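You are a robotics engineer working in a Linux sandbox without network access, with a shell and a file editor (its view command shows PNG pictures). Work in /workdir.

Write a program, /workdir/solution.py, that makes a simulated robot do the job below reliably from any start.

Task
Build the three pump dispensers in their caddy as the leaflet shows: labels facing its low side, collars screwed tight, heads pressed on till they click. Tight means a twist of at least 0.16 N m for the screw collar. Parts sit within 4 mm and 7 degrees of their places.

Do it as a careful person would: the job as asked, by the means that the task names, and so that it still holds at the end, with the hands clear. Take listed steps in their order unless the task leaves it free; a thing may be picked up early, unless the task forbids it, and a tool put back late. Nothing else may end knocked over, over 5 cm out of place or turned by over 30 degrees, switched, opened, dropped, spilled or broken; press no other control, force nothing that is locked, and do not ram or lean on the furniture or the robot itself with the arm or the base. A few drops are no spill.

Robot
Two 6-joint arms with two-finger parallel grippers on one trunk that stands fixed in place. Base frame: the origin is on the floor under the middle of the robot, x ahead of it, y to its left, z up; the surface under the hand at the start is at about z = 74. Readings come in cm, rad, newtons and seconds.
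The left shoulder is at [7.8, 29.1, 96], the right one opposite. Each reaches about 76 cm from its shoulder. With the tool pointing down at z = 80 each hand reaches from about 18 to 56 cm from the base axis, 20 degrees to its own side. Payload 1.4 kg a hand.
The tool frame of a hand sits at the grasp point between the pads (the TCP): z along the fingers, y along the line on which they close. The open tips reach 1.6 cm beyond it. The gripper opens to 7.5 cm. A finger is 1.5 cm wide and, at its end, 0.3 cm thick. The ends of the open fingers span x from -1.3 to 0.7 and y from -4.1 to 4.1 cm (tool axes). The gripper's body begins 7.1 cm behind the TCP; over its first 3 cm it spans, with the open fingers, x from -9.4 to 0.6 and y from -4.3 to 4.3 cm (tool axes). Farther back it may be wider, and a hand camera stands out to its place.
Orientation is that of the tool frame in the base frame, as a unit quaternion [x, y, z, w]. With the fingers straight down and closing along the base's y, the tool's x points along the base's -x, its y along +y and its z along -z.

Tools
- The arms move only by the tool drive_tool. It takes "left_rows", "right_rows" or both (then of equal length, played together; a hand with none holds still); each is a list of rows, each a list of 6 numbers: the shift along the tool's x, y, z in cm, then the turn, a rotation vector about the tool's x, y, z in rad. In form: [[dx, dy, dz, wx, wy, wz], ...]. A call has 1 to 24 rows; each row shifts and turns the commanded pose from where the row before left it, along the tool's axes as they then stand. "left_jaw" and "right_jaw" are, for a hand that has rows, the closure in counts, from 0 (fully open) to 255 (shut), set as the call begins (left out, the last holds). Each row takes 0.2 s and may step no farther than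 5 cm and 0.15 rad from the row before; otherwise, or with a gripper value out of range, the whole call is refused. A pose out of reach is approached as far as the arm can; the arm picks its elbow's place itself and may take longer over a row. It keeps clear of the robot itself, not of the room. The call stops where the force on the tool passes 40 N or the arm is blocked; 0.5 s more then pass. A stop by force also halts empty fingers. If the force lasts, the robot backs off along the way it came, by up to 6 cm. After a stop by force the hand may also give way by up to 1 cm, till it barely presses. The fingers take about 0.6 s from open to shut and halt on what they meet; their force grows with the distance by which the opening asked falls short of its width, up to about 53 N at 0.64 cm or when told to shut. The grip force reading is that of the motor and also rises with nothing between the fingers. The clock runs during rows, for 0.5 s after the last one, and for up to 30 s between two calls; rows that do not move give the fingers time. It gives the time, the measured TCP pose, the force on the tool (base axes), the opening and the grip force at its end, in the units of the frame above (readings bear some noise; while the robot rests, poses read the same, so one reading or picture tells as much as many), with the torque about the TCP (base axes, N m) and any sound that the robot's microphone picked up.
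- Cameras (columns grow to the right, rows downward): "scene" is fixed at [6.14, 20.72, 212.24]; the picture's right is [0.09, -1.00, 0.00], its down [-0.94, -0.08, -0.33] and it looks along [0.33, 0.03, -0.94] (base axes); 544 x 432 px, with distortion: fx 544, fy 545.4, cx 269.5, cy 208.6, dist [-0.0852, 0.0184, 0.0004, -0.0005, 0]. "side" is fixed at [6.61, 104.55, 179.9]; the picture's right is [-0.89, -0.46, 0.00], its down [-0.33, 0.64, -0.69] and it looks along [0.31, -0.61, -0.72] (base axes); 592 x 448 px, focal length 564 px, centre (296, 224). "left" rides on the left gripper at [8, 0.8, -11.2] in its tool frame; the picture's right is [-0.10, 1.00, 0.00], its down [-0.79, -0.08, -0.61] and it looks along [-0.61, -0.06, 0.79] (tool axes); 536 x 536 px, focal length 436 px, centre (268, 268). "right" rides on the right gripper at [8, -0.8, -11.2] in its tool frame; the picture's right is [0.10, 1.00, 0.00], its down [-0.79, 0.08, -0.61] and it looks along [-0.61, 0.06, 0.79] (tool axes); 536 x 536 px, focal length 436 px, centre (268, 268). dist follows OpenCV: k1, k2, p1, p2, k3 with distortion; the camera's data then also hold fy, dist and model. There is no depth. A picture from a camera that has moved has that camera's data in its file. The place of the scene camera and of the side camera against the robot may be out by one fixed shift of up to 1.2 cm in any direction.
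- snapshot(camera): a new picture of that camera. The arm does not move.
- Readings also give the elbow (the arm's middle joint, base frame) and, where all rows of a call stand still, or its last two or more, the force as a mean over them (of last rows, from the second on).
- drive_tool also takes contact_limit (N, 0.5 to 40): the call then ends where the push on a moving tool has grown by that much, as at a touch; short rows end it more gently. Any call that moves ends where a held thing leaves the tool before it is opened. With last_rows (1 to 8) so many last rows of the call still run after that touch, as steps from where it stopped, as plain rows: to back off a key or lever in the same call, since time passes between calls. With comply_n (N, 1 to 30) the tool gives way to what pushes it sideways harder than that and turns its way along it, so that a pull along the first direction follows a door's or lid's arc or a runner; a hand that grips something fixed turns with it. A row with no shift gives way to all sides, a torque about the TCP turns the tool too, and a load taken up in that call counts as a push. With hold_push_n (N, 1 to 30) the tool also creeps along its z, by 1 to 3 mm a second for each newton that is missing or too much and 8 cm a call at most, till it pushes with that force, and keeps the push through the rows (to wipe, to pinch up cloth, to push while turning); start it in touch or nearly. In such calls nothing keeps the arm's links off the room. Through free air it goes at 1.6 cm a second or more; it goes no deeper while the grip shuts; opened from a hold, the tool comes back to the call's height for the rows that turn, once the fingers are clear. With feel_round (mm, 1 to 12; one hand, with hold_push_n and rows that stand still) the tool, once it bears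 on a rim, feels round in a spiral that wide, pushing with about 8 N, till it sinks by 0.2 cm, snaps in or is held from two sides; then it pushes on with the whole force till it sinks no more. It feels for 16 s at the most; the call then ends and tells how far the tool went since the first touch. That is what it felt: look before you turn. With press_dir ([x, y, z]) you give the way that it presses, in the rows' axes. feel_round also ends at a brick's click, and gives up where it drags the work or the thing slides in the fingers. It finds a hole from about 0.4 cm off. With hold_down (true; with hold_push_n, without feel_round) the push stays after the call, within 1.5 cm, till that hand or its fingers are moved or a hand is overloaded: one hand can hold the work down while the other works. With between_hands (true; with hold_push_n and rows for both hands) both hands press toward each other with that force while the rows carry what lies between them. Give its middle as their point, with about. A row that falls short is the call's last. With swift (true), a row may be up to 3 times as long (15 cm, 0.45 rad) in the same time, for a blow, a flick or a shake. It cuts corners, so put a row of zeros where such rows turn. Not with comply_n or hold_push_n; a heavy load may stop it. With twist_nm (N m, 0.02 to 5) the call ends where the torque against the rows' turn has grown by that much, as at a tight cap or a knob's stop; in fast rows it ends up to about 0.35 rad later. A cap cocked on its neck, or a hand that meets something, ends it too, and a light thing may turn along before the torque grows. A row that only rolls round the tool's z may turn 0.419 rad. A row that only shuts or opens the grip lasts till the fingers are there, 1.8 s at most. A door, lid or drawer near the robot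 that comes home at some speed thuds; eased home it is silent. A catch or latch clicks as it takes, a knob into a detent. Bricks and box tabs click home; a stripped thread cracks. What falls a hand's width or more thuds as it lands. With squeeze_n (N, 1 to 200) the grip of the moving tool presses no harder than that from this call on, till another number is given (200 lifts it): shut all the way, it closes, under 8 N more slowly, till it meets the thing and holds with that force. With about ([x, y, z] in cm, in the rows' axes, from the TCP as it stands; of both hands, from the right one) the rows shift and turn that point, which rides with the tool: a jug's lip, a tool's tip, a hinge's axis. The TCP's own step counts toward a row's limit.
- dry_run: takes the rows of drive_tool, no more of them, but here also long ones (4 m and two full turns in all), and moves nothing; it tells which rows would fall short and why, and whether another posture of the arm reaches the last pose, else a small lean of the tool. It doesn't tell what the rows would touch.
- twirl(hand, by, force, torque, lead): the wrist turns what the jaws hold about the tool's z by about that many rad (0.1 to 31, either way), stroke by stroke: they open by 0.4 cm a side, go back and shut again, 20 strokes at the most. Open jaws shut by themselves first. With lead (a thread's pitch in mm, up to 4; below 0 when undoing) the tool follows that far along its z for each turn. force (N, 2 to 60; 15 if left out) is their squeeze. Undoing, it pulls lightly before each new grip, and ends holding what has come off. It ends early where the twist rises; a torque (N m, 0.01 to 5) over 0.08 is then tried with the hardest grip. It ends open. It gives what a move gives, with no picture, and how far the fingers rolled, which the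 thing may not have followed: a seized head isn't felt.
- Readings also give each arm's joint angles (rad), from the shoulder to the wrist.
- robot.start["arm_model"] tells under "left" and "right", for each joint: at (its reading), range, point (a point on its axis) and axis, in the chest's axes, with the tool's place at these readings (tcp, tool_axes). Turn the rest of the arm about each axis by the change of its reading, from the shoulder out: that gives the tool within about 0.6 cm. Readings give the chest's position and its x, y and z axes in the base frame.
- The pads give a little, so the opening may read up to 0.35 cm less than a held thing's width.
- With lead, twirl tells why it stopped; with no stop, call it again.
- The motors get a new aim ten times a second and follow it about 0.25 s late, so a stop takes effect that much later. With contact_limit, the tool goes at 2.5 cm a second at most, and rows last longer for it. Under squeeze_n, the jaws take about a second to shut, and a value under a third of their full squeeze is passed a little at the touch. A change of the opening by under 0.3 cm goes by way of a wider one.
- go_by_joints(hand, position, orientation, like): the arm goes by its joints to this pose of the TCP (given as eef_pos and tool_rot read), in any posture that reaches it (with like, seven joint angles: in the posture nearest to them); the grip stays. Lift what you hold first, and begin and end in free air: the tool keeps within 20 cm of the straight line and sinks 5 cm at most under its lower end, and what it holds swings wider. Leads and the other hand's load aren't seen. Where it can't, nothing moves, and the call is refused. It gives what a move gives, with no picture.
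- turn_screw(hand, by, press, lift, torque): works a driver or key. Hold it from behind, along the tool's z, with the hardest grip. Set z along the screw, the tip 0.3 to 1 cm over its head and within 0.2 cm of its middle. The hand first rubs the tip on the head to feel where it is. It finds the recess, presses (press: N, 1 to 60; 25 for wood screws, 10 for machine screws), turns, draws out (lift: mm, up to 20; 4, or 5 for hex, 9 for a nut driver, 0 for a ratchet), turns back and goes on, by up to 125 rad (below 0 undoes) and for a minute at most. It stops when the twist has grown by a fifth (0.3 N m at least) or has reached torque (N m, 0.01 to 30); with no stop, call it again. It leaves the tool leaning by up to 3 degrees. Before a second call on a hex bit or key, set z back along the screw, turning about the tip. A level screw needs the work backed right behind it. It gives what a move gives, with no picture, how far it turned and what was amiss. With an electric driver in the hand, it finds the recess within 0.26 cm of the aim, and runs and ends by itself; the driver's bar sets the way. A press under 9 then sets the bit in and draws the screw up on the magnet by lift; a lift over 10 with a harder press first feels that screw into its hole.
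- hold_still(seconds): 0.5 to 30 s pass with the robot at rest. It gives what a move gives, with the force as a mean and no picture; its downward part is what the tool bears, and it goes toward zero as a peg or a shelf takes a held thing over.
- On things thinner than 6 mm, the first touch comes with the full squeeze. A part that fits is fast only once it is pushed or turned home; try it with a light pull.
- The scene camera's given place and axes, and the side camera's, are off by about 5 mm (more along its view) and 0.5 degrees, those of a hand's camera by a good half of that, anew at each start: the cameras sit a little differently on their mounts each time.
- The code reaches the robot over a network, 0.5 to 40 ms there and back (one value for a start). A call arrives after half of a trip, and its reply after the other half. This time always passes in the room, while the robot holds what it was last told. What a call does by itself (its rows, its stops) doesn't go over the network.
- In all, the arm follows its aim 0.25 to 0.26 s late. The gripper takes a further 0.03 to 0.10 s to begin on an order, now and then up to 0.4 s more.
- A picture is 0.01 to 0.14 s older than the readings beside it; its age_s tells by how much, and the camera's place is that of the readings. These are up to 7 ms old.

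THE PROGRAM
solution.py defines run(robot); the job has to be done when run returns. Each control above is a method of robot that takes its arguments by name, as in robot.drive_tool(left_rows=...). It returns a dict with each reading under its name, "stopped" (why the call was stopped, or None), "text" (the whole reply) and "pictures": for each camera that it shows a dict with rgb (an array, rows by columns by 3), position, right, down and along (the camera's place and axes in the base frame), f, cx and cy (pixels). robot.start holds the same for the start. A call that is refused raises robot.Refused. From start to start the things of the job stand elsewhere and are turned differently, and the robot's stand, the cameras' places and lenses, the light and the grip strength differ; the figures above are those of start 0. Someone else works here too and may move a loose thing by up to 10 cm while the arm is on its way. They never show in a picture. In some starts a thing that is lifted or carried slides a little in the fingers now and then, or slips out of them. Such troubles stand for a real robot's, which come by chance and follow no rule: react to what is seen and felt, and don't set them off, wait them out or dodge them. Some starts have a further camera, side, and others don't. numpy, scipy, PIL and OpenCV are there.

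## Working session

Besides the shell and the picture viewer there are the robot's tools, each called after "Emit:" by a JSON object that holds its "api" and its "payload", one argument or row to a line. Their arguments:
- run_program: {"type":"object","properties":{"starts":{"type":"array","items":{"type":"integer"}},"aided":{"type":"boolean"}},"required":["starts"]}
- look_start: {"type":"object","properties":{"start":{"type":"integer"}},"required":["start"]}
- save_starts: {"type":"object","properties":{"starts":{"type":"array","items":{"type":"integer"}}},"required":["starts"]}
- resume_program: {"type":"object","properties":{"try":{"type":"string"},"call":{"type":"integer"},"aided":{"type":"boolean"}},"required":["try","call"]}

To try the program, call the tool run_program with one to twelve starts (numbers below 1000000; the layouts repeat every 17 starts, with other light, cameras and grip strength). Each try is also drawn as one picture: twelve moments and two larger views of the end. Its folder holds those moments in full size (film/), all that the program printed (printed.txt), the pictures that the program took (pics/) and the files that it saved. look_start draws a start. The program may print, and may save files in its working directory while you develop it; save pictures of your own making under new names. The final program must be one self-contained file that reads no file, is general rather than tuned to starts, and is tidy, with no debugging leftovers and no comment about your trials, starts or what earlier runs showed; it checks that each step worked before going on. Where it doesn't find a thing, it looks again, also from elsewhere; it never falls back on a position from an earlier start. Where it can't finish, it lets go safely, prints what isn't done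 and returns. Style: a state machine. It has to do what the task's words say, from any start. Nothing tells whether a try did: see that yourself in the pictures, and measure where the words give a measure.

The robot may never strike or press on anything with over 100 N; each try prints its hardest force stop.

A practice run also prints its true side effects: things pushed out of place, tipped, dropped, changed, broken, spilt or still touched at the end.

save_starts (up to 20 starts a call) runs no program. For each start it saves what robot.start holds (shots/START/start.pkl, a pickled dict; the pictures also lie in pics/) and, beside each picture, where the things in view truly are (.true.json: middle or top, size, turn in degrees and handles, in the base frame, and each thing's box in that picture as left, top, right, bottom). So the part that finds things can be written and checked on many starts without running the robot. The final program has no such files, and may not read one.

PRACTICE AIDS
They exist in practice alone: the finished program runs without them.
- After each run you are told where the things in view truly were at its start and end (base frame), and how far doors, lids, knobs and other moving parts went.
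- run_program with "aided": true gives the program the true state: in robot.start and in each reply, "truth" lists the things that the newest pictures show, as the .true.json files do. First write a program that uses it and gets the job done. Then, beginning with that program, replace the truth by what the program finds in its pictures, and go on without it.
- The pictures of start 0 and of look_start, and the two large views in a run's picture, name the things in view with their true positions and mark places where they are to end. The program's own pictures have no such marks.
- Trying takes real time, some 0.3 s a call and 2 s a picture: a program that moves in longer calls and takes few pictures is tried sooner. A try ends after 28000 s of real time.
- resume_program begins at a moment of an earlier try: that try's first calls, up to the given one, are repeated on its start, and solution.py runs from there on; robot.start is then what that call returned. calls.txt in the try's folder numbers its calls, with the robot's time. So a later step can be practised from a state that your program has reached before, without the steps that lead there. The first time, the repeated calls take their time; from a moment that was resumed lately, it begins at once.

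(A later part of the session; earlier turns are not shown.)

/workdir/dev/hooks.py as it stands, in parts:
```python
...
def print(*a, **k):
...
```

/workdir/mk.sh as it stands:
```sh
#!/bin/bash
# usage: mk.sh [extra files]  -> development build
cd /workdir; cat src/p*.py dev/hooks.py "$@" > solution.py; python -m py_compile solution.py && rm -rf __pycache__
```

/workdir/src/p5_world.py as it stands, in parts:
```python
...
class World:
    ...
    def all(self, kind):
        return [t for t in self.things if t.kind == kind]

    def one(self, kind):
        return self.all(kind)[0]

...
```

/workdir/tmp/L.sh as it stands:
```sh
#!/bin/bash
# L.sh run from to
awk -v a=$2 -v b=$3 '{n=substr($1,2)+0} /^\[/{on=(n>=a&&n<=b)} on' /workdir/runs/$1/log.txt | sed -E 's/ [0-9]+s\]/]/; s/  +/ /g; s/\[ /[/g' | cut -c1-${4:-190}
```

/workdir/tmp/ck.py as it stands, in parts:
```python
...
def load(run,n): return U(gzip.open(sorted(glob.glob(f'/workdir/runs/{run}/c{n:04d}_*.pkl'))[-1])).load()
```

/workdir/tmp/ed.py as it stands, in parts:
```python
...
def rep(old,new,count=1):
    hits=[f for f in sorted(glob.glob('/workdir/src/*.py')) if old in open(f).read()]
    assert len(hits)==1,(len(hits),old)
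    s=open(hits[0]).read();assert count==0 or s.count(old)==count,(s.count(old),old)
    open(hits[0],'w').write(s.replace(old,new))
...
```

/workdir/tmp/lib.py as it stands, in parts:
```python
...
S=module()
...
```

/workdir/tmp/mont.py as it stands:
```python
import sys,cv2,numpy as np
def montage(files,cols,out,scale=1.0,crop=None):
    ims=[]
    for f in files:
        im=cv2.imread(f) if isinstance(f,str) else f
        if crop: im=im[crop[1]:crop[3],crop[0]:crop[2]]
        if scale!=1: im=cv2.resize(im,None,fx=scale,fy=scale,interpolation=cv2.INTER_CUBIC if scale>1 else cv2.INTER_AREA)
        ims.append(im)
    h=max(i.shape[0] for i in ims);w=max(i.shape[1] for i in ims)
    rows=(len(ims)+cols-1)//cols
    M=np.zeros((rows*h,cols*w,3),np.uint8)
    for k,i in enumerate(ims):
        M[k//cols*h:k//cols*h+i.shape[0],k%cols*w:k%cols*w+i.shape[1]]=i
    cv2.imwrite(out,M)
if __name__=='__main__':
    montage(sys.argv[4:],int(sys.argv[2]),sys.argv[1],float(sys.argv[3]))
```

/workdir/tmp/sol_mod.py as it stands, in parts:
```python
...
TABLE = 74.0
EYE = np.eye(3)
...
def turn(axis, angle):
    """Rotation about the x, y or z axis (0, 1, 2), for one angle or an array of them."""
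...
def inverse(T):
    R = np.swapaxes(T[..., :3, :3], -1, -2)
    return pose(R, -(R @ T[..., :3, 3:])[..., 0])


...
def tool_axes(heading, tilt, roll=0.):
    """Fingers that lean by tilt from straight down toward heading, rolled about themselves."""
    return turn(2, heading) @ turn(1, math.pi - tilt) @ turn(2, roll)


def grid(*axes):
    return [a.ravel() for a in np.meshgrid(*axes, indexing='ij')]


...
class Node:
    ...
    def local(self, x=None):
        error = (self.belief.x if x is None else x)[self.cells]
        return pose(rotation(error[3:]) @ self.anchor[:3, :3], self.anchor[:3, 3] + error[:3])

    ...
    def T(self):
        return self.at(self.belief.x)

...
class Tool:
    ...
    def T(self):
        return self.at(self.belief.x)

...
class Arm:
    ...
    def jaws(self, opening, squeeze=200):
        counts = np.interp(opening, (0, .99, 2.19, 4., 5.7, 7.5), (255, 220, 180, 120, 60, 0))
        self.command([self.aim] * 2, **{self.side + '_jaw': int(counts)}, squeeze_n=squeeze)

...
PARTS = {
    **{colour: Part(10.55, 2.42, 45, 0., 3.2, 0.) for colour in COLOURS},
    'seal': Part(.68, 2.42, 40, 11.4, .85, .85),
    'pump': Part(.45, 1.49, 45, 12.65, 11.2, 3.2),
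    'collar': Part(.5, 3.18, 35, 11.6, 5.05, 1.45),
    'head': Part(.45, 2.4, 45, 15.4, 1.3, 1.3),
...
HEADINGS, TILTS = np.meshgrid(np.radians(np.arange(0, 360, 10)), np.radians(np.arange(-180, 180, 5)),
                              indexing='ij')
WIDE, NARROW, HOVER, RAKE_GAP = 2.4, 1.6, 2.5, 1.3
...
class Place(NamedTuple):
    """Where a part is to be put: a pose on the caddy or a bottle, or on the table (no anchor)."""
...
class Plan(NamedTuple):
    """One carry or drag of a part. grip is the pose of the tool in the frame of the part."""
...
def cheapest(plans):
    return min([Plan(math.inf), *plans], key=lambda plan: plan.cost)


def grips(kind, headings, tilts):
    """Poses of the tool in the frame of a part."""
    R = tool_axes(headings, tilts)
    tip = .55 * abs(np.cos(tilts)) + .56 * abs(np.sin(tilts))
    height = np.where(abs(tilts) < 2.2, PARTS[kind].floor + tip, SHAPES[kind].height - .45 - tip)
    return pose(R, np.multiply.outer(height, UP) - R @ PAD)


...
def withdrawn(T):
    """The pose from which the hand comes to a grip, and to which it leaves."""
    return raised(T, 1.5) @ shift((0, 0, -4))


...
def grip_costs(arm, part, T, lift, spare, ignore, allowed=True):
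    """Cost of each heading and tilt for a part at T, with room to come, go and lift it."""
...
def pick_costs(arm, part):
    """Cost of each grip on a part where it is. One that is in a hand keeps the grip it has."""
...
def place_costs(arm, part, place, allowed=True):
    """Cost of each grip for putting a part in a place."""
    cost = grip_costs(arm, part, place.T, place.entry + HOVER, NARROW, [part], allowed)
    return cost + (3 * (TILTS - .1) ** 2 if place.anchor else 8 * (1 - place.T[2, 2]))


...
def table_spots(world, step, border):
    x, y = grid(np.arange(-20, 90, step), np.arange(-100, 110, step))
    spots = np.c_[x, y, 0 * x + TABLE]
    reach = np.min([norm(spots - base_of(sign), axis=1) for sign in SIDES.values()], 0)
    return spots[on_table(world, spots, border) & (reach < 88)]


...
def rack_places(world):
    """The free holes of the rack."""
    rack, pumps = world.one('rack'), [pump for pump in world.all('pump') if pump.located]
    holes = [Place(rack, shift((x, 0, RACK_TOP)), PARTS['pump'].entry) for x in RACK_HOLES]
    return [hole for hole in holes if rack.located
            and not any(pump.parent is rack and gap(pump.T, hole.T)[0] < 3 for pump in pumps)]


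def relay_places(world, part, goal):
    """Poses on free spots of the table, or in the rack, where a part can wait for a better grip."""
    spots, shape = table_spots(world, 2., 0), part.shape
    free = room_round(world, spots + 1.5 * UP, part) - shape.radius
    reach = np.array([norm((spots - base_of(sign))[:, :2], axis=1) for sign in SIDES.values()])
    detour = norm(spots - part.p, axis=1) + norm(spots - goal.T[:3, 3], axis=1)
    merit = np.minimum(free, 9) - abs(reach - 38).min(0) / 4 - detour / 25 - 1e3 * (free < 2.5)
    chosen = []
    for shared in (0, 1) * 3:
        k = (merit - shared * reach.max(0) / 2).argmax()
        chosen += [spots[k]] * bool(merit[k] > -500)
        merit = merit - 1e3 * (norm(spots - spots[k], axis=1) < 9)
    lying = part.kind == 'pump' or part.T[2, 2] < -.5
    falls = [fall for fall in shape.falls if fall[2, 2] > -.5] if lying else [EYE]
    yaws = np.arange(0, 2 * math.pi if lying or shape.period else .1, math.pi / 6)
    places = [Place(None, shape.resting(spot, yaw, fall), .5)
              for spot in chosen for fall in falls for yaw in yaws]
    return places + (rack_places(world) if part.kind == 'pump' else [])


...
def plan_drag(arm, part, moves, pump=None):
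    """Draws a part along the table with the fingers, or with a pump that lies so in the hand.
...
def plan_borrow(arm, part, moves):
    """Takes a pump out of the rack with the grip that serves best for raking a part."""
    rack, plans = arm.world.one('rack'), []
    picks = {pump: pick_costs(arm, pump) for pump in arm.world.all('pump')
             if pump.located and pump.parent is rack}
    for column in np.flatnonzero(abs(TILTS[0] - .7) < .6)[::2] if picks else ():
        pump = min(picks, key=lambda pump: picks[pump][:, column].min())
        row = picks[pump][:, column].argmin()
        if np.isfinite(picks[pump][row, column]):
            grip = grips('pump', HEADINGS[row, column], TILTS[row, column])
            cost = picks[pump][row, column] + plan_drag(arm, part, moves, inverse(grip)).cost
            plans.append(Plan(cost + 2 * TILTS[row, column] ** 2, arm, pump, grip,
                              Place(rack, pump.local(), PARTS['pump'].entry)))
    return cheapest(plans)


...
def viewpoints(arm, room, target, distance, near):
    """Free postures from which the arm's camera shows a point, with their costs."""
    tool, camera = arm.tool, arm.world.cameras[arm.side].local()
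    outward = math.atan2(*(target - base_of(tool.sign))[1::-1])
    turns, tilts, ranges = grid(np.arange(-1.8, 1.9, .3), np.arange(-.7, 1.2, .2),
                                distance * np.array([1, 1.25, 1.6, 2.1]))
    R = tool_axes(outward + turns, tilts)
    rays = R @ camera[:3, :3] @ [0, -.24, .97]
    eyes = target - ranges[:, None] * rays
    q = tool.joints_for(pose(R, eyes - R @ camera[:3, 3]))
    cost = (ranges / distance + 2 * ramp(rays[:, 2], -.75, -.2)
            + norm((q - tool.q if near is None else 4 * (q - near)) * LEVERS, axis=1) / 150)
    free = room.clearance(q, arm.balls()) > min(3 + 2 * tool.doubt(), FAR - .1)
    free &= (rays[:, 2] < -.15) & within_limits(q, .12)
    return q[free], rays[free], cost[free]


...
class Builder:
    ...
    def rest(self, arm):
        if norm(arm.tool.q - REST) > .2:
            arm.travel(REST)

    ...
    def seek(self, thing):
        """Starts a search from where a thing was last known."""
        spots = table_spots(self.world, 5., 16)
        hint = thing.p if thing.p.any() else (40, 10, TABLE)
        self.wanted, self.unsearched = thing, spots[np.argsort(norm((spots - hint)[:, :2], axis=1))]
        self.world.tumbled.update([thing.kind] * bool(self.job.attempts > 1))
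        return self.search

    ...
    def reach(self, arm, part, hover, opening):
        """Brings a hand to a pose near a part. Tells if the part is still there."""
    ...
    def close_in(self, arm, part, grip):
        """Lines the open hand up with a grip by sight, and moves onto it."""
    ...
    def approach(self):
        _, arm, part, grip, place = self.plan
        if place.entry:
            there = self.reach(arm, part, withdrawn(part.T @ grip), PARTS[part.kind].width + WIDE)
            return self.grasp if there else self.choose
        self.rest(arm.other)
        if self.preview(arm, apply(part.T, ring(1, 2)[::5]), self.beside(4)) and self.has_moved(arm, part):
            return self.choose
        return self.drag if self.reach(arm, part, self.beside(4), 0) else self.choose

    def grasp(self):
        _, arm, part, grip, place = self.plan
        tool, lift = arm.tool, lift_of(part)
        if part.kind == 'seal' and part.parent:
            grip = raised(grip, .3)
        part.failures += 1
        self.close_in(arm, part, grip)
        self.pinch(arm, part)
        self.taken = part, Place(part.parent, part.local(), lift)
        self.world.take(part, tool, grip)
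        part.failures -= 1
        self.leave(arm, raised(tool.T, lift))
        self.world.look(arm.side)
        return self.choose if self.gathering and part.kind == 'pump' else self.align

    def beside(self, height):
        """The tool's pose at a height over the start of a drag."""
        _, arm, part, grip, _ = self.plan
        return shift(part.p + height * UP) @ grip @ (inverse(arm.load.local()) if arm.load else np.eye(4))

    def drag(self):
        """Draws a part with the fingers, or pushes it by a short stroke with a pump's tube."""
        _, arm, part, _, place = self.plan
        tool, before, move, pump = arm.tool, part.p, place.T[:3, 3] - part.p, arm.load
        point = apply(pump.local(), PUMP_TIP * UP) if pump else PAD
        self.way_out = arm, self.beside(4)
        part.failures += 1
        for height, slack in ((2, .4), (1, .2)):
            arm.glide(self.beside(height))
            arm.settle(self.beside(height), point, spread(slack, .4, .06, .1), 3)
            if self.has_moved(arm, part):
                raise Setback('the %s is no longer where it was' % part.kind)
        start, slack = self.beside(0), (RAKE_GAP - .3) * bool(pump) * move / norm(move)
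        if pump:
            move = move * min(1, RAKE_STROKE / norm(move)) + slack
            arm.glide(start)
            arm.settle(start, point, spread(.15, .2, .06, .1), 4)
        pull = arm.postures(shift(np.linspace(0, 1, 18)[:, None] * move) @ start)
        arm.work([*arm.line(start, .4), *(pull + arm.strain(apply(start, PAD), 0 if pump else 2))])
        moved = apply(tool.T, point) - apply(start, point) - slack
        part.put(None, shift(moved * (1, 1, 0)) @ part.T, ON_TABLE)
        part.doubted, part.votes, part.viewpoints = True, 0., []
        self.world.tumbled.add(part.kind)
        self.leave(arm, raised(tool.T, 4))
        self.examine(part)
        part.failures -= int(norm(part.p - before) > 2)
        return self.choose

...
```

View /workdir/tmp/m.png

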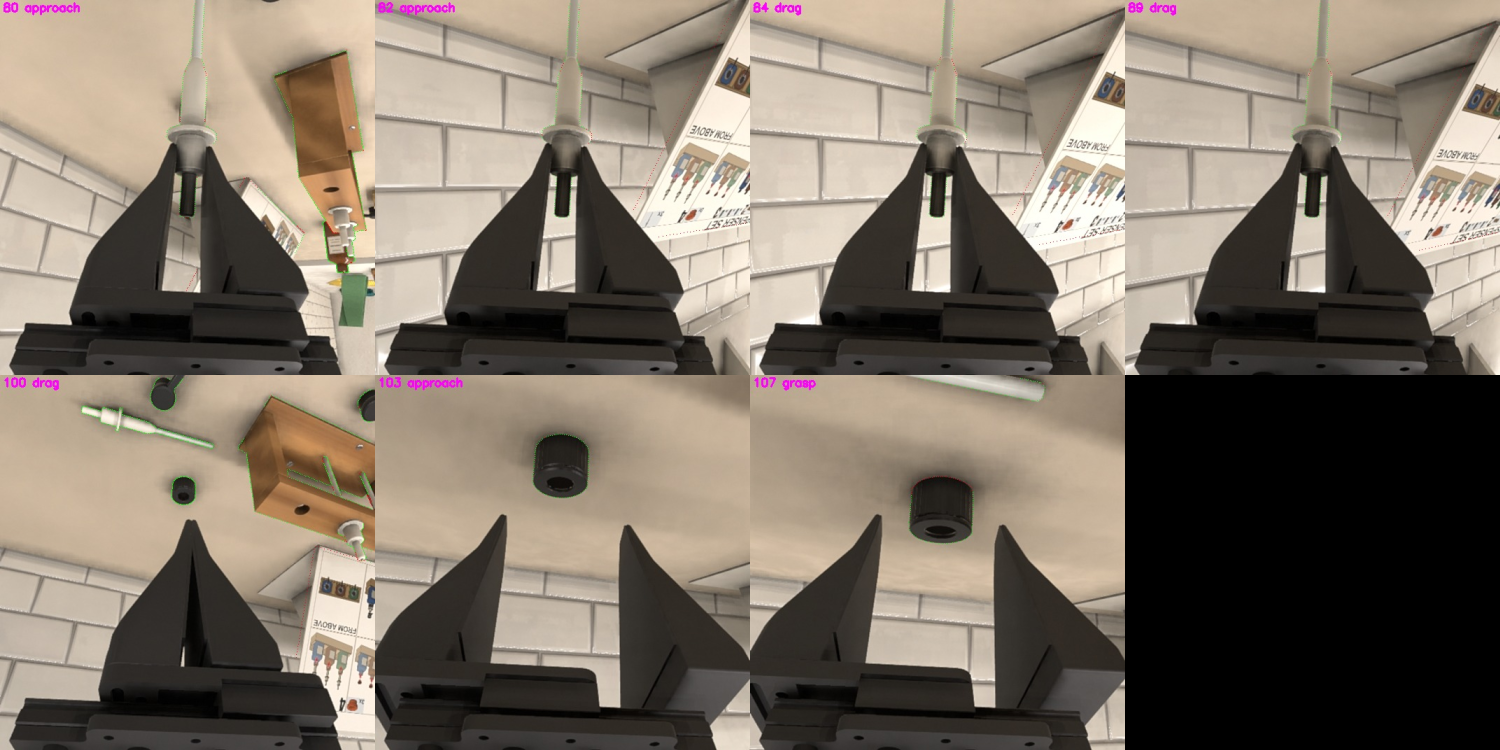

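```bash
cd /workdir && cat tmp/ck.py tmp/lib.py tmp/ed.py; ls runs/020_start14/c015*; cat > tmp/t1.py <<'EOF'
from ck import *
import glob
b=load('020_start14',158)
p=b.held; arm=[a for a in b.arms if a.load][0]
print(p.local(), p.T)
picks={a:S.pick_costs(a,p) for a in b.arms}
print([(np.degrees(S.HEADINGS[np.isfinite(v)]),np.degrees(S.TILTS[np.isfinite(v)])) for v in picks.values()])
for pl in S.rack_places(b.world):
    c=S.place_costs(arm,p,pl); print(pl.T[:3,3], [(int(np.degrees(t)),round(float(v),1)) for t,v in zip(S.TILTS[0],c.min(0)) if np.isfinite(v)])
print(len(S.relay_places(b.world,p,b.caddy)))
EOF
cd tmp && OMP_NUM_THREADS=1 python t1.py
```

```text
from lib import *
import gzip
class Called(Exception): pass
class Proxy:
    class Refused(Exception): pass
    def __getattr__(s,name):
        if name.startswith('__'): raise AttributeError(name)
        def call(**k): raise Called(name)
        return call
class U(pickle.Unpickler):
    def find_class(s,m,n): return Proxy if n=='Proxy' else getattr(S,n) if hasattr(S,n) and not m.startswith(('numpy','builtins','scipy')) else super().find_class(m,n)
def load(run,n): return U(gzip.open(sorted(glob.glob(f'/workdir/runs/{run}/c{n:04d}_*.pkl'))[-1])).load()
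import sys,glob,types,pickle,json,cv2,numpy as np,math,time
sys.path[:0]=['/workdir/tmp']
np.set_printoptions(precision=2,suppress=True,linewidth=200)
def module():
    src=''.join(open(f).read() for f in sorted(glob.glob('/workdir/src/p*.py')))
    open('/workdir/tmp/sol_mod.py','w').write(src)
    import sol_mod;return sol_mod
S=module()
KIND={'neck seal':'seal','screw collar':'collar','pump head':'head','caddy':'caddy','pump':'pump',**{c+' bottle':c for c in('green','brown','blue')}}
def true_poses(T):
    out=[]
    for t in T:
        if t['name'] not in KIND: continue
        k=KIND[t['name']];yaw=math.radians(t['yaw']);sh=S.SHAPES[k];p=np.array(t['centre'],float)-S.turn(2,yaw)@(0,-1.55 if k=='head' else 0,0)
        p[2]-={'seal':.64,'pump':-3.6,'caddy':3.1,'collar':1.1,'head':1.1}.get(k,6.1);out.append((k,p,yaw))
    return out
def compare(world,T):
    o=[];TP=true_poses(T)
    for t in world.things:
        if t.kind in('rack','leaflet'):
            o.append('%s %s'%(t.kind,'%.0f,%.0f,%.0f'%(*t.p[:2],math.degrees(S.yaw_of(t.T))) if t.located else '--'));continue
        if not t.located:o.append(t.kind+' --');continue
        k,p,yaw=min([a for a in TP if a[0]==t.kind],key=lambda a:np.linalg.norm(a[1]-t.p))
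        o.append('%s%s %.1f%s'%(t.kind[:4],'?'*int(t.doubted),np.linalg.norm(p-t.p),'/%.0f'%math.degrees(S.wrap(S.yaw_of(t.T)-yaw,t.shape.period)) if t.shape.period else ''))
    return ' | '.join(o)
def overlay(world,name,pic,k=1.5):
    st=S.Study(world,name,pic);im=cv2.resize(pic['rgb'][:,:,::-1].copy(),None,fx=k,fy=k,interpolation=cv2.INTER_CUBIC);v=st.view
    tool=st.camera.parent
    for s in st.sight([t for t in world.things if t.located]+(list(tool.fingers.values()) if tool else [])):
        u=v.project(S.apply(s.thing.T,s.points));e,c=st.photo.edges(s.thing.shape.colour,u,s.normals,2.5)
        for a,ee,cc in zip(u,e,c): cv2.circle(im,tuple(np.round((a+.5)*k-.5).astype(int).tolist()),1,(0,255,0) if cc>.3 and abs(ee)<1.2 else (0,0,255),-1 if k>1.6 else 0)
    return im
import glob
def rep(old,new,count=1):
    hits=[f for f in sorted(glob.glob('/workdir/src/*.py')) if old in open(f).read()]
    assert len(hits)==1,(len(hits),old)
    s=open(hits[0]).read();assert count==0 or s.count(old)==count,(s.count(old),old)
    open(hits[0],'w').write(s.replace(old,new))
def between(a,b,new):
    hits=[f for f in sorted(glob.glob('/workdir/src/*.py')) if a in open(f).read()]
    assert len(hits)==1,(len(hits),a)
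    s=open(hits[0]).read();assert s.count(a)==1,(s.count(a),a);i=s.index(a);j=len(s) if b is None else s.index(b,i+len(a))
    open(hits[0],'w').write(s[:i]+new+s[j:])
runs/020_start14/c0158_choose.pkl
runs/020_start14/c0158_gather.pkl
runs/020_start14/c0158_recover.pkl
[[-0.3   0.81 -0.51  0.69]
 [ 0.94  0.35 -0.    0.  ]
 [ 0.17 -0.47 -0.86  1.94]
 [ 0.    0.    0.    1.  ]] [[  0.21  -0.95   0.22  53.07]
 [  0.97   0.23   0.03 -24.4 ]
 [ -0.08   0.21   0.97  90.33]
 [  0.     0.     0.     1.  ]]
[(array([], dtype=float64), array([], dtype=float64)), (array([290.]), array([30.]))]
[ 54.87 -13.95  86.01] [(-55, 4.7), (-50, 3.8), (-45, 3.2), (35, 1.1), (40, 1.3), (45, 1.7), (50, 2.0), (55, 2.5), (59, 2.9), (65, 3.5), (70, 4.0), (75, 4.6), (80, 5.3), (85, 6.0), (90, 7.2)]
49
```

```bash
cd /workdir && tmp/L.sh 020_start10 0 30 170; tmp/L.sh 020_start10 67 69 170 | head; R=runs/020_start10; python tmp/mont.py tmp/m.png 4 .7 $(ls $R/o001[2-9]* $R/o002[0-4]* $R/o0069* | head -8)
```

```text
[0] == begin 
[0] look left 0.2s fin1.00 fin1.00
[0] look right 0.2s fin0.97 fin0.91
[0] look scene 5.0s 
[0] look side 3.5s 
[0] == survey 
[5] look scene 0.6s blu0.49 sea0.44
[6] look side 0.7s 
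[9] STAND from [35.46 36.44 74.01] caddy true [35.5 35.9 77.1] yaw 91.0 tilt 0 err [0.06 0.48 -0. ] dyaw 0.2 lean 0.0
[9] look left 1.8s fin1.00 fin1.00 sea0.98 cad0.99 rac0.96 col0.91 col1.00 hea1.00 hea1.00 vcad2.7
[11] look left 0.6s fin0.99 fin0.98 rac1.00 col1.00 pum0.90 pum0.90 pum0.92
[13] look left 0.4s fin0.96 fin1.00 gre1.00 blu1.00 vgre3.0 vblu0.0
[15] look left 0.3s fin0.99 fin0.82 bro0.96 vbro3.0
[17] look left 0.4s fin0.97 fin1.00 gre0.99 blu0.98 bro1.00 vgre3.0 vblu1.5 vbro3.0
[17] == choose 
[17] == gather green bottle 
[20] look right 0.4s fin1.00 fin0.99 MISS head
[22] look right 0.7s fin1.00 fin1.00 MISS head
[22] PRINT green bottle: got no clear view of the head
[22] == recover green bottle 
[22] == choose green bottle 
[22] == gather green bottle 
[22] == search green bottle 
[24] look right 1.2s fin1.00 fin1.00
[24] == search green bottle 
[26] look right 2.1s fin1.00 fin1.00
[26] == search green bottle 
[28] look right 1.4s fin1.00 fin1.00 rac0.99 col1.00
[28] == search green bottle 
[67] look left 1.4s fin1.00 fin1.00 sea1.00
[67] == search green bottle 
[69] STAND from None head true [19.2 30.8 75.1] yaw -8.0 tilt 0 err [0.51 0.21 -0. ] dyaw 20.3 lean 0.0
[69] look left 5.5s fin1.00 fin0.99 gre0.94 blu0.98 sea1.00 cad0.64 bro0.93 col1.00 hea0.83 hea0.98 hea0.90 vgre3.0 vblu3.0 vbro3.0
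[69] == search green bottle 
[69] == choose green bottle 
[69] == gather green bottle 
[69] == approach green bottle left cost 1.94 tilt 37 head [19.37 32.51 74. ] DRAG [22.92 30.66 74. ] 
[69] PRINT green bottle: a pose is out of reach of the left arm
[69] head true [19.2 30.8 75.1] yaw -8.0 tilt 0 err [-0.01 0.17 0. ] dyaw 1.1 lean 0.0
```

View /workdir/tmp/m.png

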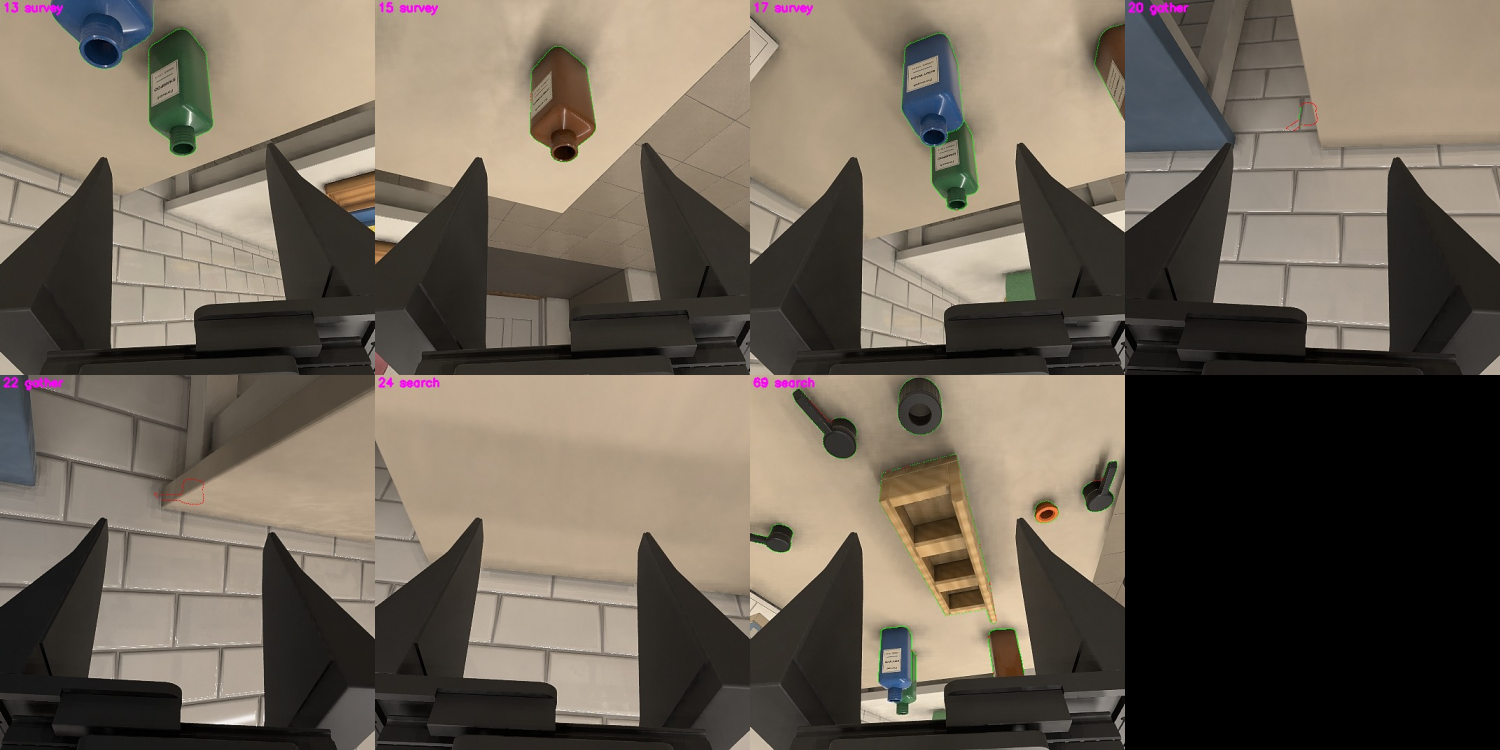

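```bash
cd /workdir && cp -r src src_v19 && cat src/p2*.py | sed -n 1,128p
```

```text
# ------------------------------------------------------------------------------------ shapes

def ring(z, half, corner=None):
    """A circle, or a square with round corners, at height z."""
    a = (np.arange(40) + .5) * math.pi / 20
    corner = half if corner is None else corner
    around = np.c_[np.cos(a), np.sin(a)]
    return np.c_[(half - corner) * np.sign(around) + corner * around, np.full(40, float(z))]


def loft(*rings):
    return np.vstack([ring(*r) for r in rings])


def box(x0, x1, y0, y1, z0, z1):
    return np.array(list(itertools.product((x0, x1), (y0, y1), (z0, z1))), float)


def prism(half, profile):
    """A profile in y and z, drawn out along x."""
    return np.array([(x, y, z) for x in (-half, half) for y, z in profile], float)


class Piece:
    """A convex solid."""

    def __init__(self, points):
        self.points = points
        self.planes = np.unique(np.round(ConvexHull(points).equations, 5), axis=0)
        self.middle = (points.min(0) + points.max(0)) / 2
        self.half = np.ptp(points, axis=0) / 2
        self.radius = norm(points - self.middle, axis=1).max()
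        spare = norm(self.half[:2]) - norm((points - self.middle)[:, :2], axis=1).max()
        self.corner = min(spare / (math.sqrt(2) - 1), *self.half[:2])

    def hit(self, origin, rays, grow=0.):
        """Multiple of each ray at which it enters the solid, or infinity."""
        entry = np.full(len(rays), np.inf)
        to = self.middle - origin
        miss = to @ to - (rays @ to) ** 2 / np.einsum('ij,ij->i', rays, rays)
        near = np.flatnonzero(miss < (self.radius + grow) ** 2)
        if len(near):
            rate = rays[near] @ self.planes[:, :3].T + 1e-12
            cut = (grow - self.planes[:, :3] @ origin - self.planes[:, 3]) / rate
            first = np.where(rate < 0, cut, -np.inf).max(1)
            last = np.where(rate > 0, cut, np.inf).min(1)
            entry[near] = np.where((first < last) & (last > 0), first, np.inf)
        return entry

    def distance(self, points):
        """Distance of points from the solid's bounding box, with its upright edges rounded."""
        d = abs(points - self.middle) - self.half
        x, y, z = d[:, 0] + self.corner, d[:, 1] + self.corner, d[:, 2]
        side = np.hypot(np.maximum(x, 0), np.maximum(y, 0)) + np.minimum(np.maximum(x, y), 0)
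        side -= self.corner
        return np.hypot(np.maximum(side, 0), np.maximum(z, 0)) + np.minimum(np.maximum(side, z), 0)


class Shape:
    """Convex pieces of one colour. The outline repeats after a turn by period (0: it is round).

    falls holds the ways in which it may lie on the table: (turn about its axis, lean) in degrees.
    """

    def __init__(self, colour, solids, period=0., falls=(), blocks=None):
        self.colour, self.period = colour, period
        self.pieces = [Piece(s) for s in solids]
        self.blocks = self.pieces if blocks is None else [Piece(b) for b in blocks]
        self.points = np.vstack(solids)
        self.middle = (self.points.min(0) + self.points.max(0)) / 2
        self.radius = norm(self.points - self.middle, axis=1).max()
        self.area = sum(ConvexHull(solid).area for solid in solids) / 4
        self.bottom, self.height = self.points[:, 2].min(), self.points[:, 2].max()
        self.falls = [turn(1, math.radians(lean)) @ turn(2, math.radians(spin))
                      for spin, lean in falls]

    def resting(self, spot, yaw=0., fall=EYE):
        """Its pose on the table with its middle over a spot."""
        R = turn(2, yaw) @ fall
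        return pose(R, (*(spot[:2] - (R @ self.middle)[:2]), TABLE - (self.points @ R[2]).min()))


def finger_shape(side):
    sections = ((1.44, .55, 1.46, -.22, .01, .26), (1.34, .56, 1.42, -.56, .01, .3),
                (-1.28, .57, .02, -1.85, .01, .755), (-5.62, .6, -4.22, -5.64, .27, 2.54),
                (-7., .6, -7., -9., .27, 2.8))
    rings = [np.array([(x0, inner, z0), (x0, outer, z0), (x1, inner, z1), (x1, inner + .25, z1)])
             * (1, side, 1) for z0, x0, z1, x1, inner, outer in sections]
    return Shape('dark', [np.vstack(rings[:3]), np.vstack(rings[2:4]), np.vstack(rings[3:])])


COLOURS = ('green', 'brown', 'blue')
POCKETS = (-8., 0., 8.)
RACK_HOLES = (-6., 0., 6.)
CADDY_FLOOR, BOTTLE_TOP, RACK_TOP, PUMP_TIP = 1.2, 12.2, 12., -11.2
BOTTLE = [loft((0, 2.4, 1.), (.15, 2.55, 1.15), (9.2, 2.55, 1.15), (9.55, 2.39, 1.1), (10.4, 1.1)),
          loft((10.3, 1.21), (12.08, 1.24), (12.16, 1.17))]
SHAPES = {
    **{colour: Shape(colour, BOTTLE, math.pi / 2, [(0, 90)]) for colour in COLOURS},
    'seal': Shape('orange', [loft((0, .91), (.8, .91)), loft((.8, 1.22), (1.2, 1.22), (1.26, 1.15))],
                  falls=[(0, 69), (0, 180)]),
    'pump': Shape('white', [loft((PUMP_TIP, .2), (PUMP_TIP + .08, .255), (-4.1, .255)),
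                            loft((-4.2, .26), (-3, .6), (0, .6)), loft((0, 1.2), (.2, 1.2)),
                            loft((.1, .755), (1.87, .755), (1.98, .66)),
                            loft((1.9, .35), (3.9, .35), (3.97, .3))], falls=[(0, 85)]),
    'collar': Shape('dark', [loft((0, 1.59), (2.07, 1.59), (2.2, 1.46))], falls=[(0, 90)]),
    'head': Shape('dark', [loft((0, 1.08), (.95, 1.08)),
                           loft((.9, 1.08), (1.73, 1.245), (2., 1.245), (2.1, 1.17)),
                           box(-.35, .35, -3.7, -1, 1.4, 1.92),
                           prism(.35, ((-3.6, 1.4), (-3.7, 1.92), (-4.34, 1.4), (-4.1, 1.3)))],
                  2 * math.pi, [(0, 180), (11, 84), (169, 84)]),
    'caddy': Shape('wood', [box(-11.7, 11.7, -3.53, 2.9, 0, 3.92),
                            prism(11.7, ((2.7, 0), (3.53, 0), (3.53, 6.15), (2.95, 6.15),
                                         (2.7, 5.85)))], 2 * math.pi),
    'rack': Shape('rack', [box(-10, 10, -1.98, 1.98, 10.75, 11.97),
                           box(-10, -8.8, -1.98, 1.98, 0, 10.85), box(8.8, 10, -1.98, 1.98, 0, 10.85),
                           box(-10, 10, -3.42, 3.42, 0, .38)], math.pi,
                  blocks=[box(-10, 10, -1.98, 1.98, 0, 11.97), box(-10, 10, -3.42, 3.42, 0, .38)]),
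    'leaflet': Shape('paper', [prism(21.2, ((0, 0), (15.3, 26), (15.6, 26), (.4, 0)))], 2 * math.pi,
                     blocks=[box(-22, 22, 2.5 * k - .5, 20, 0, 4.33 * (k + 1)) for k in range(6)]),
}
FULL_CADDY = Shape('wood', [box(-11.7, 11.7, -3.53, 3.53, 0, 11), box(-9.6, 9.6, -4.3, 1.6, 11, 19)])
FINGERS = {side: finger_shape(side) for side in (1, -1)}
PALM = Shape('dark', [box(-9.4, .6, -4.8, 4.8, -10, -6.7), loft((-21, 3), (-9, 3)) - (4.4, 0, 0)])
LENS = Shape('dark', [box(6.9, 11.2, -2.5, 2.5, -14, -10), box(-2, 8, -1.3, 1.3, -14, -10.5)])
TRUNK = Shape('dark', [box(-7.5, 16.7, -42.5, 42.5, 81, 89.5), loft((89, 4.5), (160, 4.5))])
```

```bash
cd /workdir && cat src/p4*.py
```

```text
# ------------------------------------------------------------------------------------ belief

AMBIGUITIES = {'caddy': math.pi, **{colour: math.pi / 2 for colour in COLOURS}}


def spread(level, height, lean, yaw):
    return np.array([level, level, height, lean, lean, yaw])


class Belief:
    """Mean and covariance of all that is uncertain."""

    def __init__(self):
        self.x, self.P = np.zeros(0), np.zeros((0, 0))

    def allot(self, deviations, means=0.):
        cells = slice(len(self.x), len(self.x) + len(deviations))
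        self.x, self.P = np.pad(self.x, (0, len(deviations))), np.pad(self.P, (0, len(deviations)))
        self.fade(cells, 0., deviations)
        self.x[cells] = means
        return cells

    def fade(self, cells, kept, deviations):
        """Keeps a share of what is known of these cells and adds new doubt."""
        self.x[cells] *= kept
        self.P[cells] *= kept
        self.P[:, cells] *= kept
        self.P[cells, cells] += np.diag(np.square(deviations))


class Evidence:
    """Errors measured along rows of twists, each group with the Jacobian of its twist.

    The errors of a group may share a bias of the given deviation.
    """

    def __init__(self, groups, bias=0.):
        self.J = np.vstack([J for J, _, _, _ in groups])
        self.M = np.zeros((len(self.J),) * 2)
        self.b = np.zeros(len(self.J))
        for k, (_, rows, errors, weights) in enumerate(groups):
            at = slice(6 * k, 6 * k + 6)
            shared = bias ** 2 / (1 + bias ** 2 * weights.sum()) * (weights @ rows)
            gain = (rows - shared).T * weights
            self.M[at, at], self.b[at] = gain @ rows, gain @ errors

    def fuse(self, mean, P, around):
        """Kalman update of mean and P by evidence that was gathered at the state around."""
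        PJ = P @ self.J.T
        gain = np.linalg.solve(np.eye(len(self.b)) + self.J @ PJ @ self.M, PJ.T).T
        P = P - gain @ self.M @ PJ.T
        return mean + gain @ (self.b + self.M @ self.J @ (around - mean)), (P + P.T) / 2


def twist_rows(axes, origin):
    """Twists about the base's origin of shifts along, and turns about, axes at an origin."""
    rows = np.zeros((6, 6))
    rows[:3, :3], rows[:3, 3:], rows[3:, 3:] = axes, cross_matrix(origin) @ axes, axes
    return rows


class Node:
    """A frame with an uncertain pose on a parent frame, or on the base."""

    def __init__(self, belief, parent=None, T=np.eye(4), deviations=np.zeros(6)):
        self.belief, self.cells = belief, belief.allot(deviations)
        self.parent, self.anchor = parent, T

    def put(self, parent, T, deviations):
        self.parent, self.anchor = parent, T
        self.belief.fade(self.cells, 0., deviations)

    def loosen(self, deviations):
        self.belief.fade(self.cells, 1., deviations)

    def local(self, x=None):
        error = (self.belief.x if x is None else x)[self.cells]
        return pose(rotation(error[3:]) @ self.anchor[:3, :3], self.anchor[:3, 3] + error[:3])

    def frame(self, x):
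        """Pose in the base frame, and the Jacobian of its twist."""
        above, J = self.parent.frame(x) if self.parent else (np.eye(4), np.zeros((6, len(x))))
        T, J = above @ self.local(x), J.copy()
        J[:, self.cells] = twist_rows(above[:3, :3], T[:3, 3])
        return T, J

    def at(self, x):
        return self.parent.at(x) @ self.local(x) if self.parent else self.local(x)

    @property
    def T(self):
        return self.at(self.belief.x)

    @property
    def p(self):
        return self.T[:3, 3]

    def root(self):
        return self.parent.root() if self.parent else self


class Thing(Node):
    """Something that can be seen, hide other things and be in the way.

    It is confirmed once a hand's camera has seen it, and doubted while it isn't where it should
    be. votes counts the evidence that its labels, its low side or its nozzle face as thought.
    """

    def __init__(self, belief, kind, shape=None):
        super().__init__(belief)
        self.kind, self.shape = kind, shape or SHAPES[kind]
        self.located = self.confirmed = self.doubted = self.fitted = False
        self.votes, self.viewpoints, self.failures, self.errands = 0., [], 0, 0

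    @property
    def middle(self):
        return apply(self.T, self.shape.middle)

    @property
    def ambiguous(self):
        return self.kind in (*AMBIGUITIES, 'head') and self.votes < 1

    def put(self, parent, T, deviations):
        super().put(parent, T, deviations)
        self.located, self.doubted = True, False

    def unsettle(self, slide, swing):
        """Doubts its pose: it may be cocked in its place, or have sunk or swung in the fingers."""
        if not isinstance(self.parent, Tool):
            lean = .07 * swing / math.sqrt(self.shape.radius)
            return self.loosen(spread(.1 * slide, .2 * slide, lean, .03 * swing))
        down, lever = self.parent.T[2, :3] * (1, 0, 1) * slide, self.local()[:3, 3] - PAD
        ways = [(*.25 * down, 0, 0, 0), (*.07 * np.cross(EYE[1], down), 0, 0, 0)]
        ways += [(*np.cross(spin, lever), *spin) for spin in swing * EYE[:2] * [[.025], [.06]]]
        self.belief.P[self.cells, self.cells] += np.transpose(ways) @ np.array(ways)

    def spin(self, angle, doubt=0.):
        """Turns it about its own axis."""
        self.anchor = self.anchor @ standing((0, 0, 0), angle)
        way = np.r_[0, 0, 0, doubt * self.anchor[:3, 2]]
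        self.belief.P[self.cells, self.cells] += np.outer(way, way)

    def attach(self, parent, deviations):
        """Changes the parent and leaves the thing where it is."""
        self.put(parent, inverse(parent.T) @ self.T if parent else self.T, deviations)


class Tool:
    """The true pose of a hand: its joints' readings and a learnt model of their errors."""

    MIDDLE = np.array([.5, .3, 1.5, 1.1, 1.57, 0])
    DRIFT = np.array([1.5, 1.5, 1.5, 2., 2., 2.5]) * 1e-3
    # Means and deviations in mrad: offset, gain, bow, sag, backlash and wind-up of each joint.
    MEANS = np.array([[0] * 6, [0] * 6, [0] * 6, [0, .8, 1.1, 8, 20, 0], [0, 0, 0, 1.8, .6, 0],
                      [-2.5, -.7, -.2, -1, -1.8, -1.8]])
    DEVIATIONS = np.array([[12, 12, 12, 40, 40, 50], [7] * 6, [7] * 6, [0, 2, 3, 8, 8, 8],
                           [0, 0, 1, 1.5, 1.5, 1.5], [1] * 6])

    def __init__(self, belief, side):
        self.belief, self.side, self.sign = belief, side, SIDES[side]
        self.cells = belief.allot(self.DEVIATIONS.ravel() * 1e-3, self.MEANS.ravel() * 1e-3)
        self.drift = belief.allot(self.DRIFT)
        self.base = Node(belief, None, pose(turn(1, -.012), base_of(self.sign)),
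                         np.array([.7, .5, .5, .008, .01, .008]))
        self.fingers = {side: Thing(belief, 'finger', FINGERS[side]) for side in FINGERS}
        self.palm, self.lens = Thing(belief, 'palm', PALM), Thing(belief, 'lens', LENS)
        for body in (self.palm, self.lens):
            body.put(self, np.eye(4), np.zeros(6))
        self.q = self.opening = self.terms = self.cache = self.balls = None

    def update(self, q, lag, opening):
        if self.q is not None:
            kept = math.exp(-norm(q - self.q) / .8)
            self.belief.fade(self.drift, kept, self.DRIFT * math.sqrt(1 - kept ** 2))
        self.q, self.opening, self.cache = q, opening, None
        strain = lag - np.clip(lag, -1.3 * FRICTION, 1.3 * FRICTION)
        load = weight_torques(self.sign, q) - STIFFNESS * strain
        self.terms = np.array([np.ones(6), np.sin(q - self.MIDDLE), 1 - np.cos(q - self.MIDDLE),
                               load, np.tanh(load / [1, .1, .1, .05, .03, .01]),
                               np.tanh(lag / .006)])
        self.balls = self.arm_balls(q)
        for side, finger in self.fingers.items():
            finger.put(self, shift((0, side * opening / 2, 0)), np.array([0, .008, 0, 0, 0, 0]))

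    def errors(self, x):
        """The joints' errors at this posture, and what carries the ideal arm onto the true one."""
        offsets = (x[self.cells].reshape(6, 6) * self.terms).sum(0) + x[self.drift]
        return offsets, self.base.local(x) @ shift(-base_of(self.sign))

    def frame(self, x):
        key = x[self.cells.start:self.base.cells.stop].tobytes()
        if self.cache is None or self.cache[0] != key:
            offsets, carry = self.errors(x)
            R, p = links(self.sign, self.q + offsets)
            axes = joint_axes(self.sign, R) @ carry[:3, :3].T
            twists = np.c_[np.cross(apply(carry, p[:6]), axes), axes].T
            J = self.base.frame(x)[1]
            J[:, self.drift] = twists
            J[:, self.cells] = np.hstack([twists * term for term in self.terms])
            self.cache = key, carry @ pose(R[5], p[6]), J
        return self.cache[1:]

    def at(self, x):
        return self.frame(x)[0]

    @property
    def T(self):
        return self.at(self.belief.x)

    def root(self):
        return self

    def twists(self, point):
        """Shift of a point on the hand, and its turn, for each joint: 6 by 6."""
        J = self.frame(self.belief.x)[1][:, self.drift]
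        return np.vstack([J[:3] - cross_matrix(point) @ J[3:], J[3:]])

    def doubt(self):
        """How far the TCP may be from where it is thought to be."""
        T, J = self.frame(self.belief.x)
        J = J[:3] - cross_matrix(T[:3, 3]) @ J[3:]
        return math.sqrt(np.trace(J @ self.belief.P @ J.T) / 3)

    def pose_at(self, q):
        offsets, carry = self.errors(self.belief.x)
        return carry @ forward(self.sign, q + offsets)

    def joints_for(self, T, excess=0.):
        offsets, carry = self.errors(self.belief.x)
        return backward(self.sign, inverse(carry) @ T, excess) - offsets

    def arm_balls(self, q):
        """Centres (..., n, 3) and radii of balls that cover the arm up to the wrist."""
        offsets, carry = self.errors(self.belief.x)
        R, p = links(self.sign, q + offsets)
        knee = p[2] + R[2] @ np.array([-ELBOW_OFFSET, 0, 0])
        balls = [(p[1] + share * (p[2] - p[1]), 4.2) for share in (0, .25, .5, .75)]
        balls += [(p[2], 5.), (knee + 1.5 * R[2][..., 2], 4.8)]
        balls += [(knee + share * (p[3] - knee), 3.4) for share in (.3, .5, .7, .85)]
        balls += [(p[3], 4.), (p[4], 3.3), (p[4] - 3 * R[5][..., 2], 3.3)]
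        balls += [(p[4] + R[3] @ [-6., 0, 0], 4.2), (p[4] + R[3] @ [-4., 0, -4], 3.)]
        centres = np.stack([centre for centre, _ in balls], -2)
        return apply(carry, centres), np.array([radius for _, radius in balls])
```

```bash
cd /workdir/tmp && cat > e1.py <<'EOF'
from ed import *
rep('''    """Free postures from which the arm's camera shows a point, with their costs."""
''','''    """Free postures from which the arm's camera shows a point, past its load, with their costs."""
''')
rep('''    turns, tilts, ranges = grid(np.arange(-1.8, 1.9, .3), np.arange(-.7, 1.2, .2),
                                distance * np.array([1, 1.25, 1.6, 2.1]))
    R = tool_axes(outward + turns, tilts)
    rays = R @ camera[:3, :3] @ [0, -.24, .97]
''','''    turns, tilts, ranges, asides = grid(np.arange(-1.8, 1.9, .3), np.arange(-.7, 1.2, .2),
                                        distance * np.array([1, 1.25, 1.6, 2.1]),
                                        (-.25, .25) if arm.load else (0,))
    R = tool_axes(outward + turns, tilts)
    rays = np.c_[asides, 0 * asides - .24, np.sqrt(.94 - asides ** 2)]
    rays = (R @ camera[:3, :3] @ rays[..., None])[..., 0]
''')
rep('''    """Cost of each grip for putting a part in a place."""
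    cost = grip_costs(arm, part, place.T, place.entry + HOVER, NARROW, [part], allowed)
    return cost + (3 * (TILTS - .1) ** 2 if place.anchor else 8 * (1 - place.T[2, 2]))
''','''    """Cost of each grip for putting a part in a place. It's more if the tilt can't be a bit off."""
    cost = grip_costs(arm, part, place.T, place.entry + HOVER, NARROW, [part], allowed)
    if allowed is True:
        cost = cost + 2 * np.isinf(np.roll(cost, 1, 1) + np.roll(cost, -1, 1))
    if place.anchor:
        return cost + 3 * (TILTS - .1) ** 2
    return cost + np.interp(place.T[2, 2], (.4, .5, .98, .99), (8, 30, 30, 0))
''')
rep('''    falls = [fall for fall in shape.falls if fall[2, 2] > -.5] if lying else [EYE]
''','''    falls = [fall for fall in shape.falls if fall[2, 2] > -.5] if lying else [EYE]
    if part.kind == 'pump' and isinstance(part.parent, Tool):
        falls += [turn(1, 1.), turn(1, .5)]
''')
rep('''    for column in np.flatnonzero(abs(TILTS[0] - .7) < .6)[::2] if picks else ():
        pump = min(picks, key=lambda pump: picks[pump][:, column].min())
        row = picks[pump][:, column].argmin()
        if np.isfinite(picks[pump][row, column]):
            grip = grips('pump', HEADINGS[row, column], TILTS[row, column])
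            cost = picks[pump][row, column] + plan_drag(arm, part, moves, inverse(grip)).cost
            plans.append(Plan(cost + 2 * TILTS[row, column] ** 2, arm, pump, grip,
                              Place(rack, pump.local(), PARTS['pump'].entry)))
    return cheapest(plans)
''','''    for column in np.flatnonzero(abs(TILTS[0] - .7) < .6)[::2] if picks else ():
        pump = min(picks, key=lambda pump: picks[pump][:, column].min())
        row = picks[pump][:, column].argmin()
        if np.isfinite(picks[pump][row, column]):
            grip = grips('pump', HEADINGS[row, column], TILTS[row, column])
            cost = picks[pump][row, column] + plan_drag(arm, part, moves, inverse(grip)).cost
            plans.append(Plan(cost, arm, pump, grip, holes[pump]))
    return cheapest(plans)
''')
rep('''    rack, plans = arm.world.one('rack'), []
    picks = {pump: pick_costs(arm, pump) for pump in arm.world.all('pump')
             if pump.located and pump.parent is rack}
''','''    rack, plans = arm.world.one('rack'), []
    holes = {pump: Place(rack, pump.local(), PARTS['pump'].entry) for pump in arm.world.all('pump')
             if pump.located and pump.parent is rack}
    picks = {pump: pick_costs(arm, pump) + place_costs(arm, pump, hole).min(0) / 2
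             for pump, hole in holes.items()}
''')
rep('''        _, arm, part, grip, place = self.plan
        if place.entry:
            there = self.reach(arm, part, withdrawn(part.T @ grip), PARTS[part.kind].width + WIDE)
            return self.grasp if there else self.choose
        self.rest(arm.other)
        if self.preview''','''        _, arm, part, grip, place = self.plan
        part.failures += 1
        if place.entry:
            there = self.reach(arm, part, withdrawn(part.T @ grip), PARTS[part.kind].width + WIDE)
            return self.grasp if there else self.choose
        self.rest(arm.other)
        if not arm.load:
            arm.jaws(0)
        if self.preview''')
rep('''        part.failures += 1
        self.close_in(arm, part, grip)
''','''        self.close_in(arm, part, grip)
''')
rep('''        self.way_out = arm, self.beside(4)
        part.failures += 1
''','''        self.way_out = arm, self.beside(4)
''')
rep('''        """Starts a search from where a thing was last known."""
        spots = table_spots(self.world, 5., 16)
        hint = thing.p if thing.p.any() else (40, 10, TABLE)
''','''        """Starts a search where a thing was last seen from close by, or else next to the robot."""
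        spots = table_spots(self.world, 5., 16)
        hint = thing.p if thing.confirmed else (25, 20, TABLE)
''')
EOF
python e1.py && cd .. && ./mk.sh && grep -n "def grid" -A4 src/p1*.py
```

```text
114:def grid(*axes):
115-    return [a.ravel() for a in np.meshgrid(*axes, indexing='ij')]
116-
117-
118-# -------------------------------------------------------------------------------- kinematics
```

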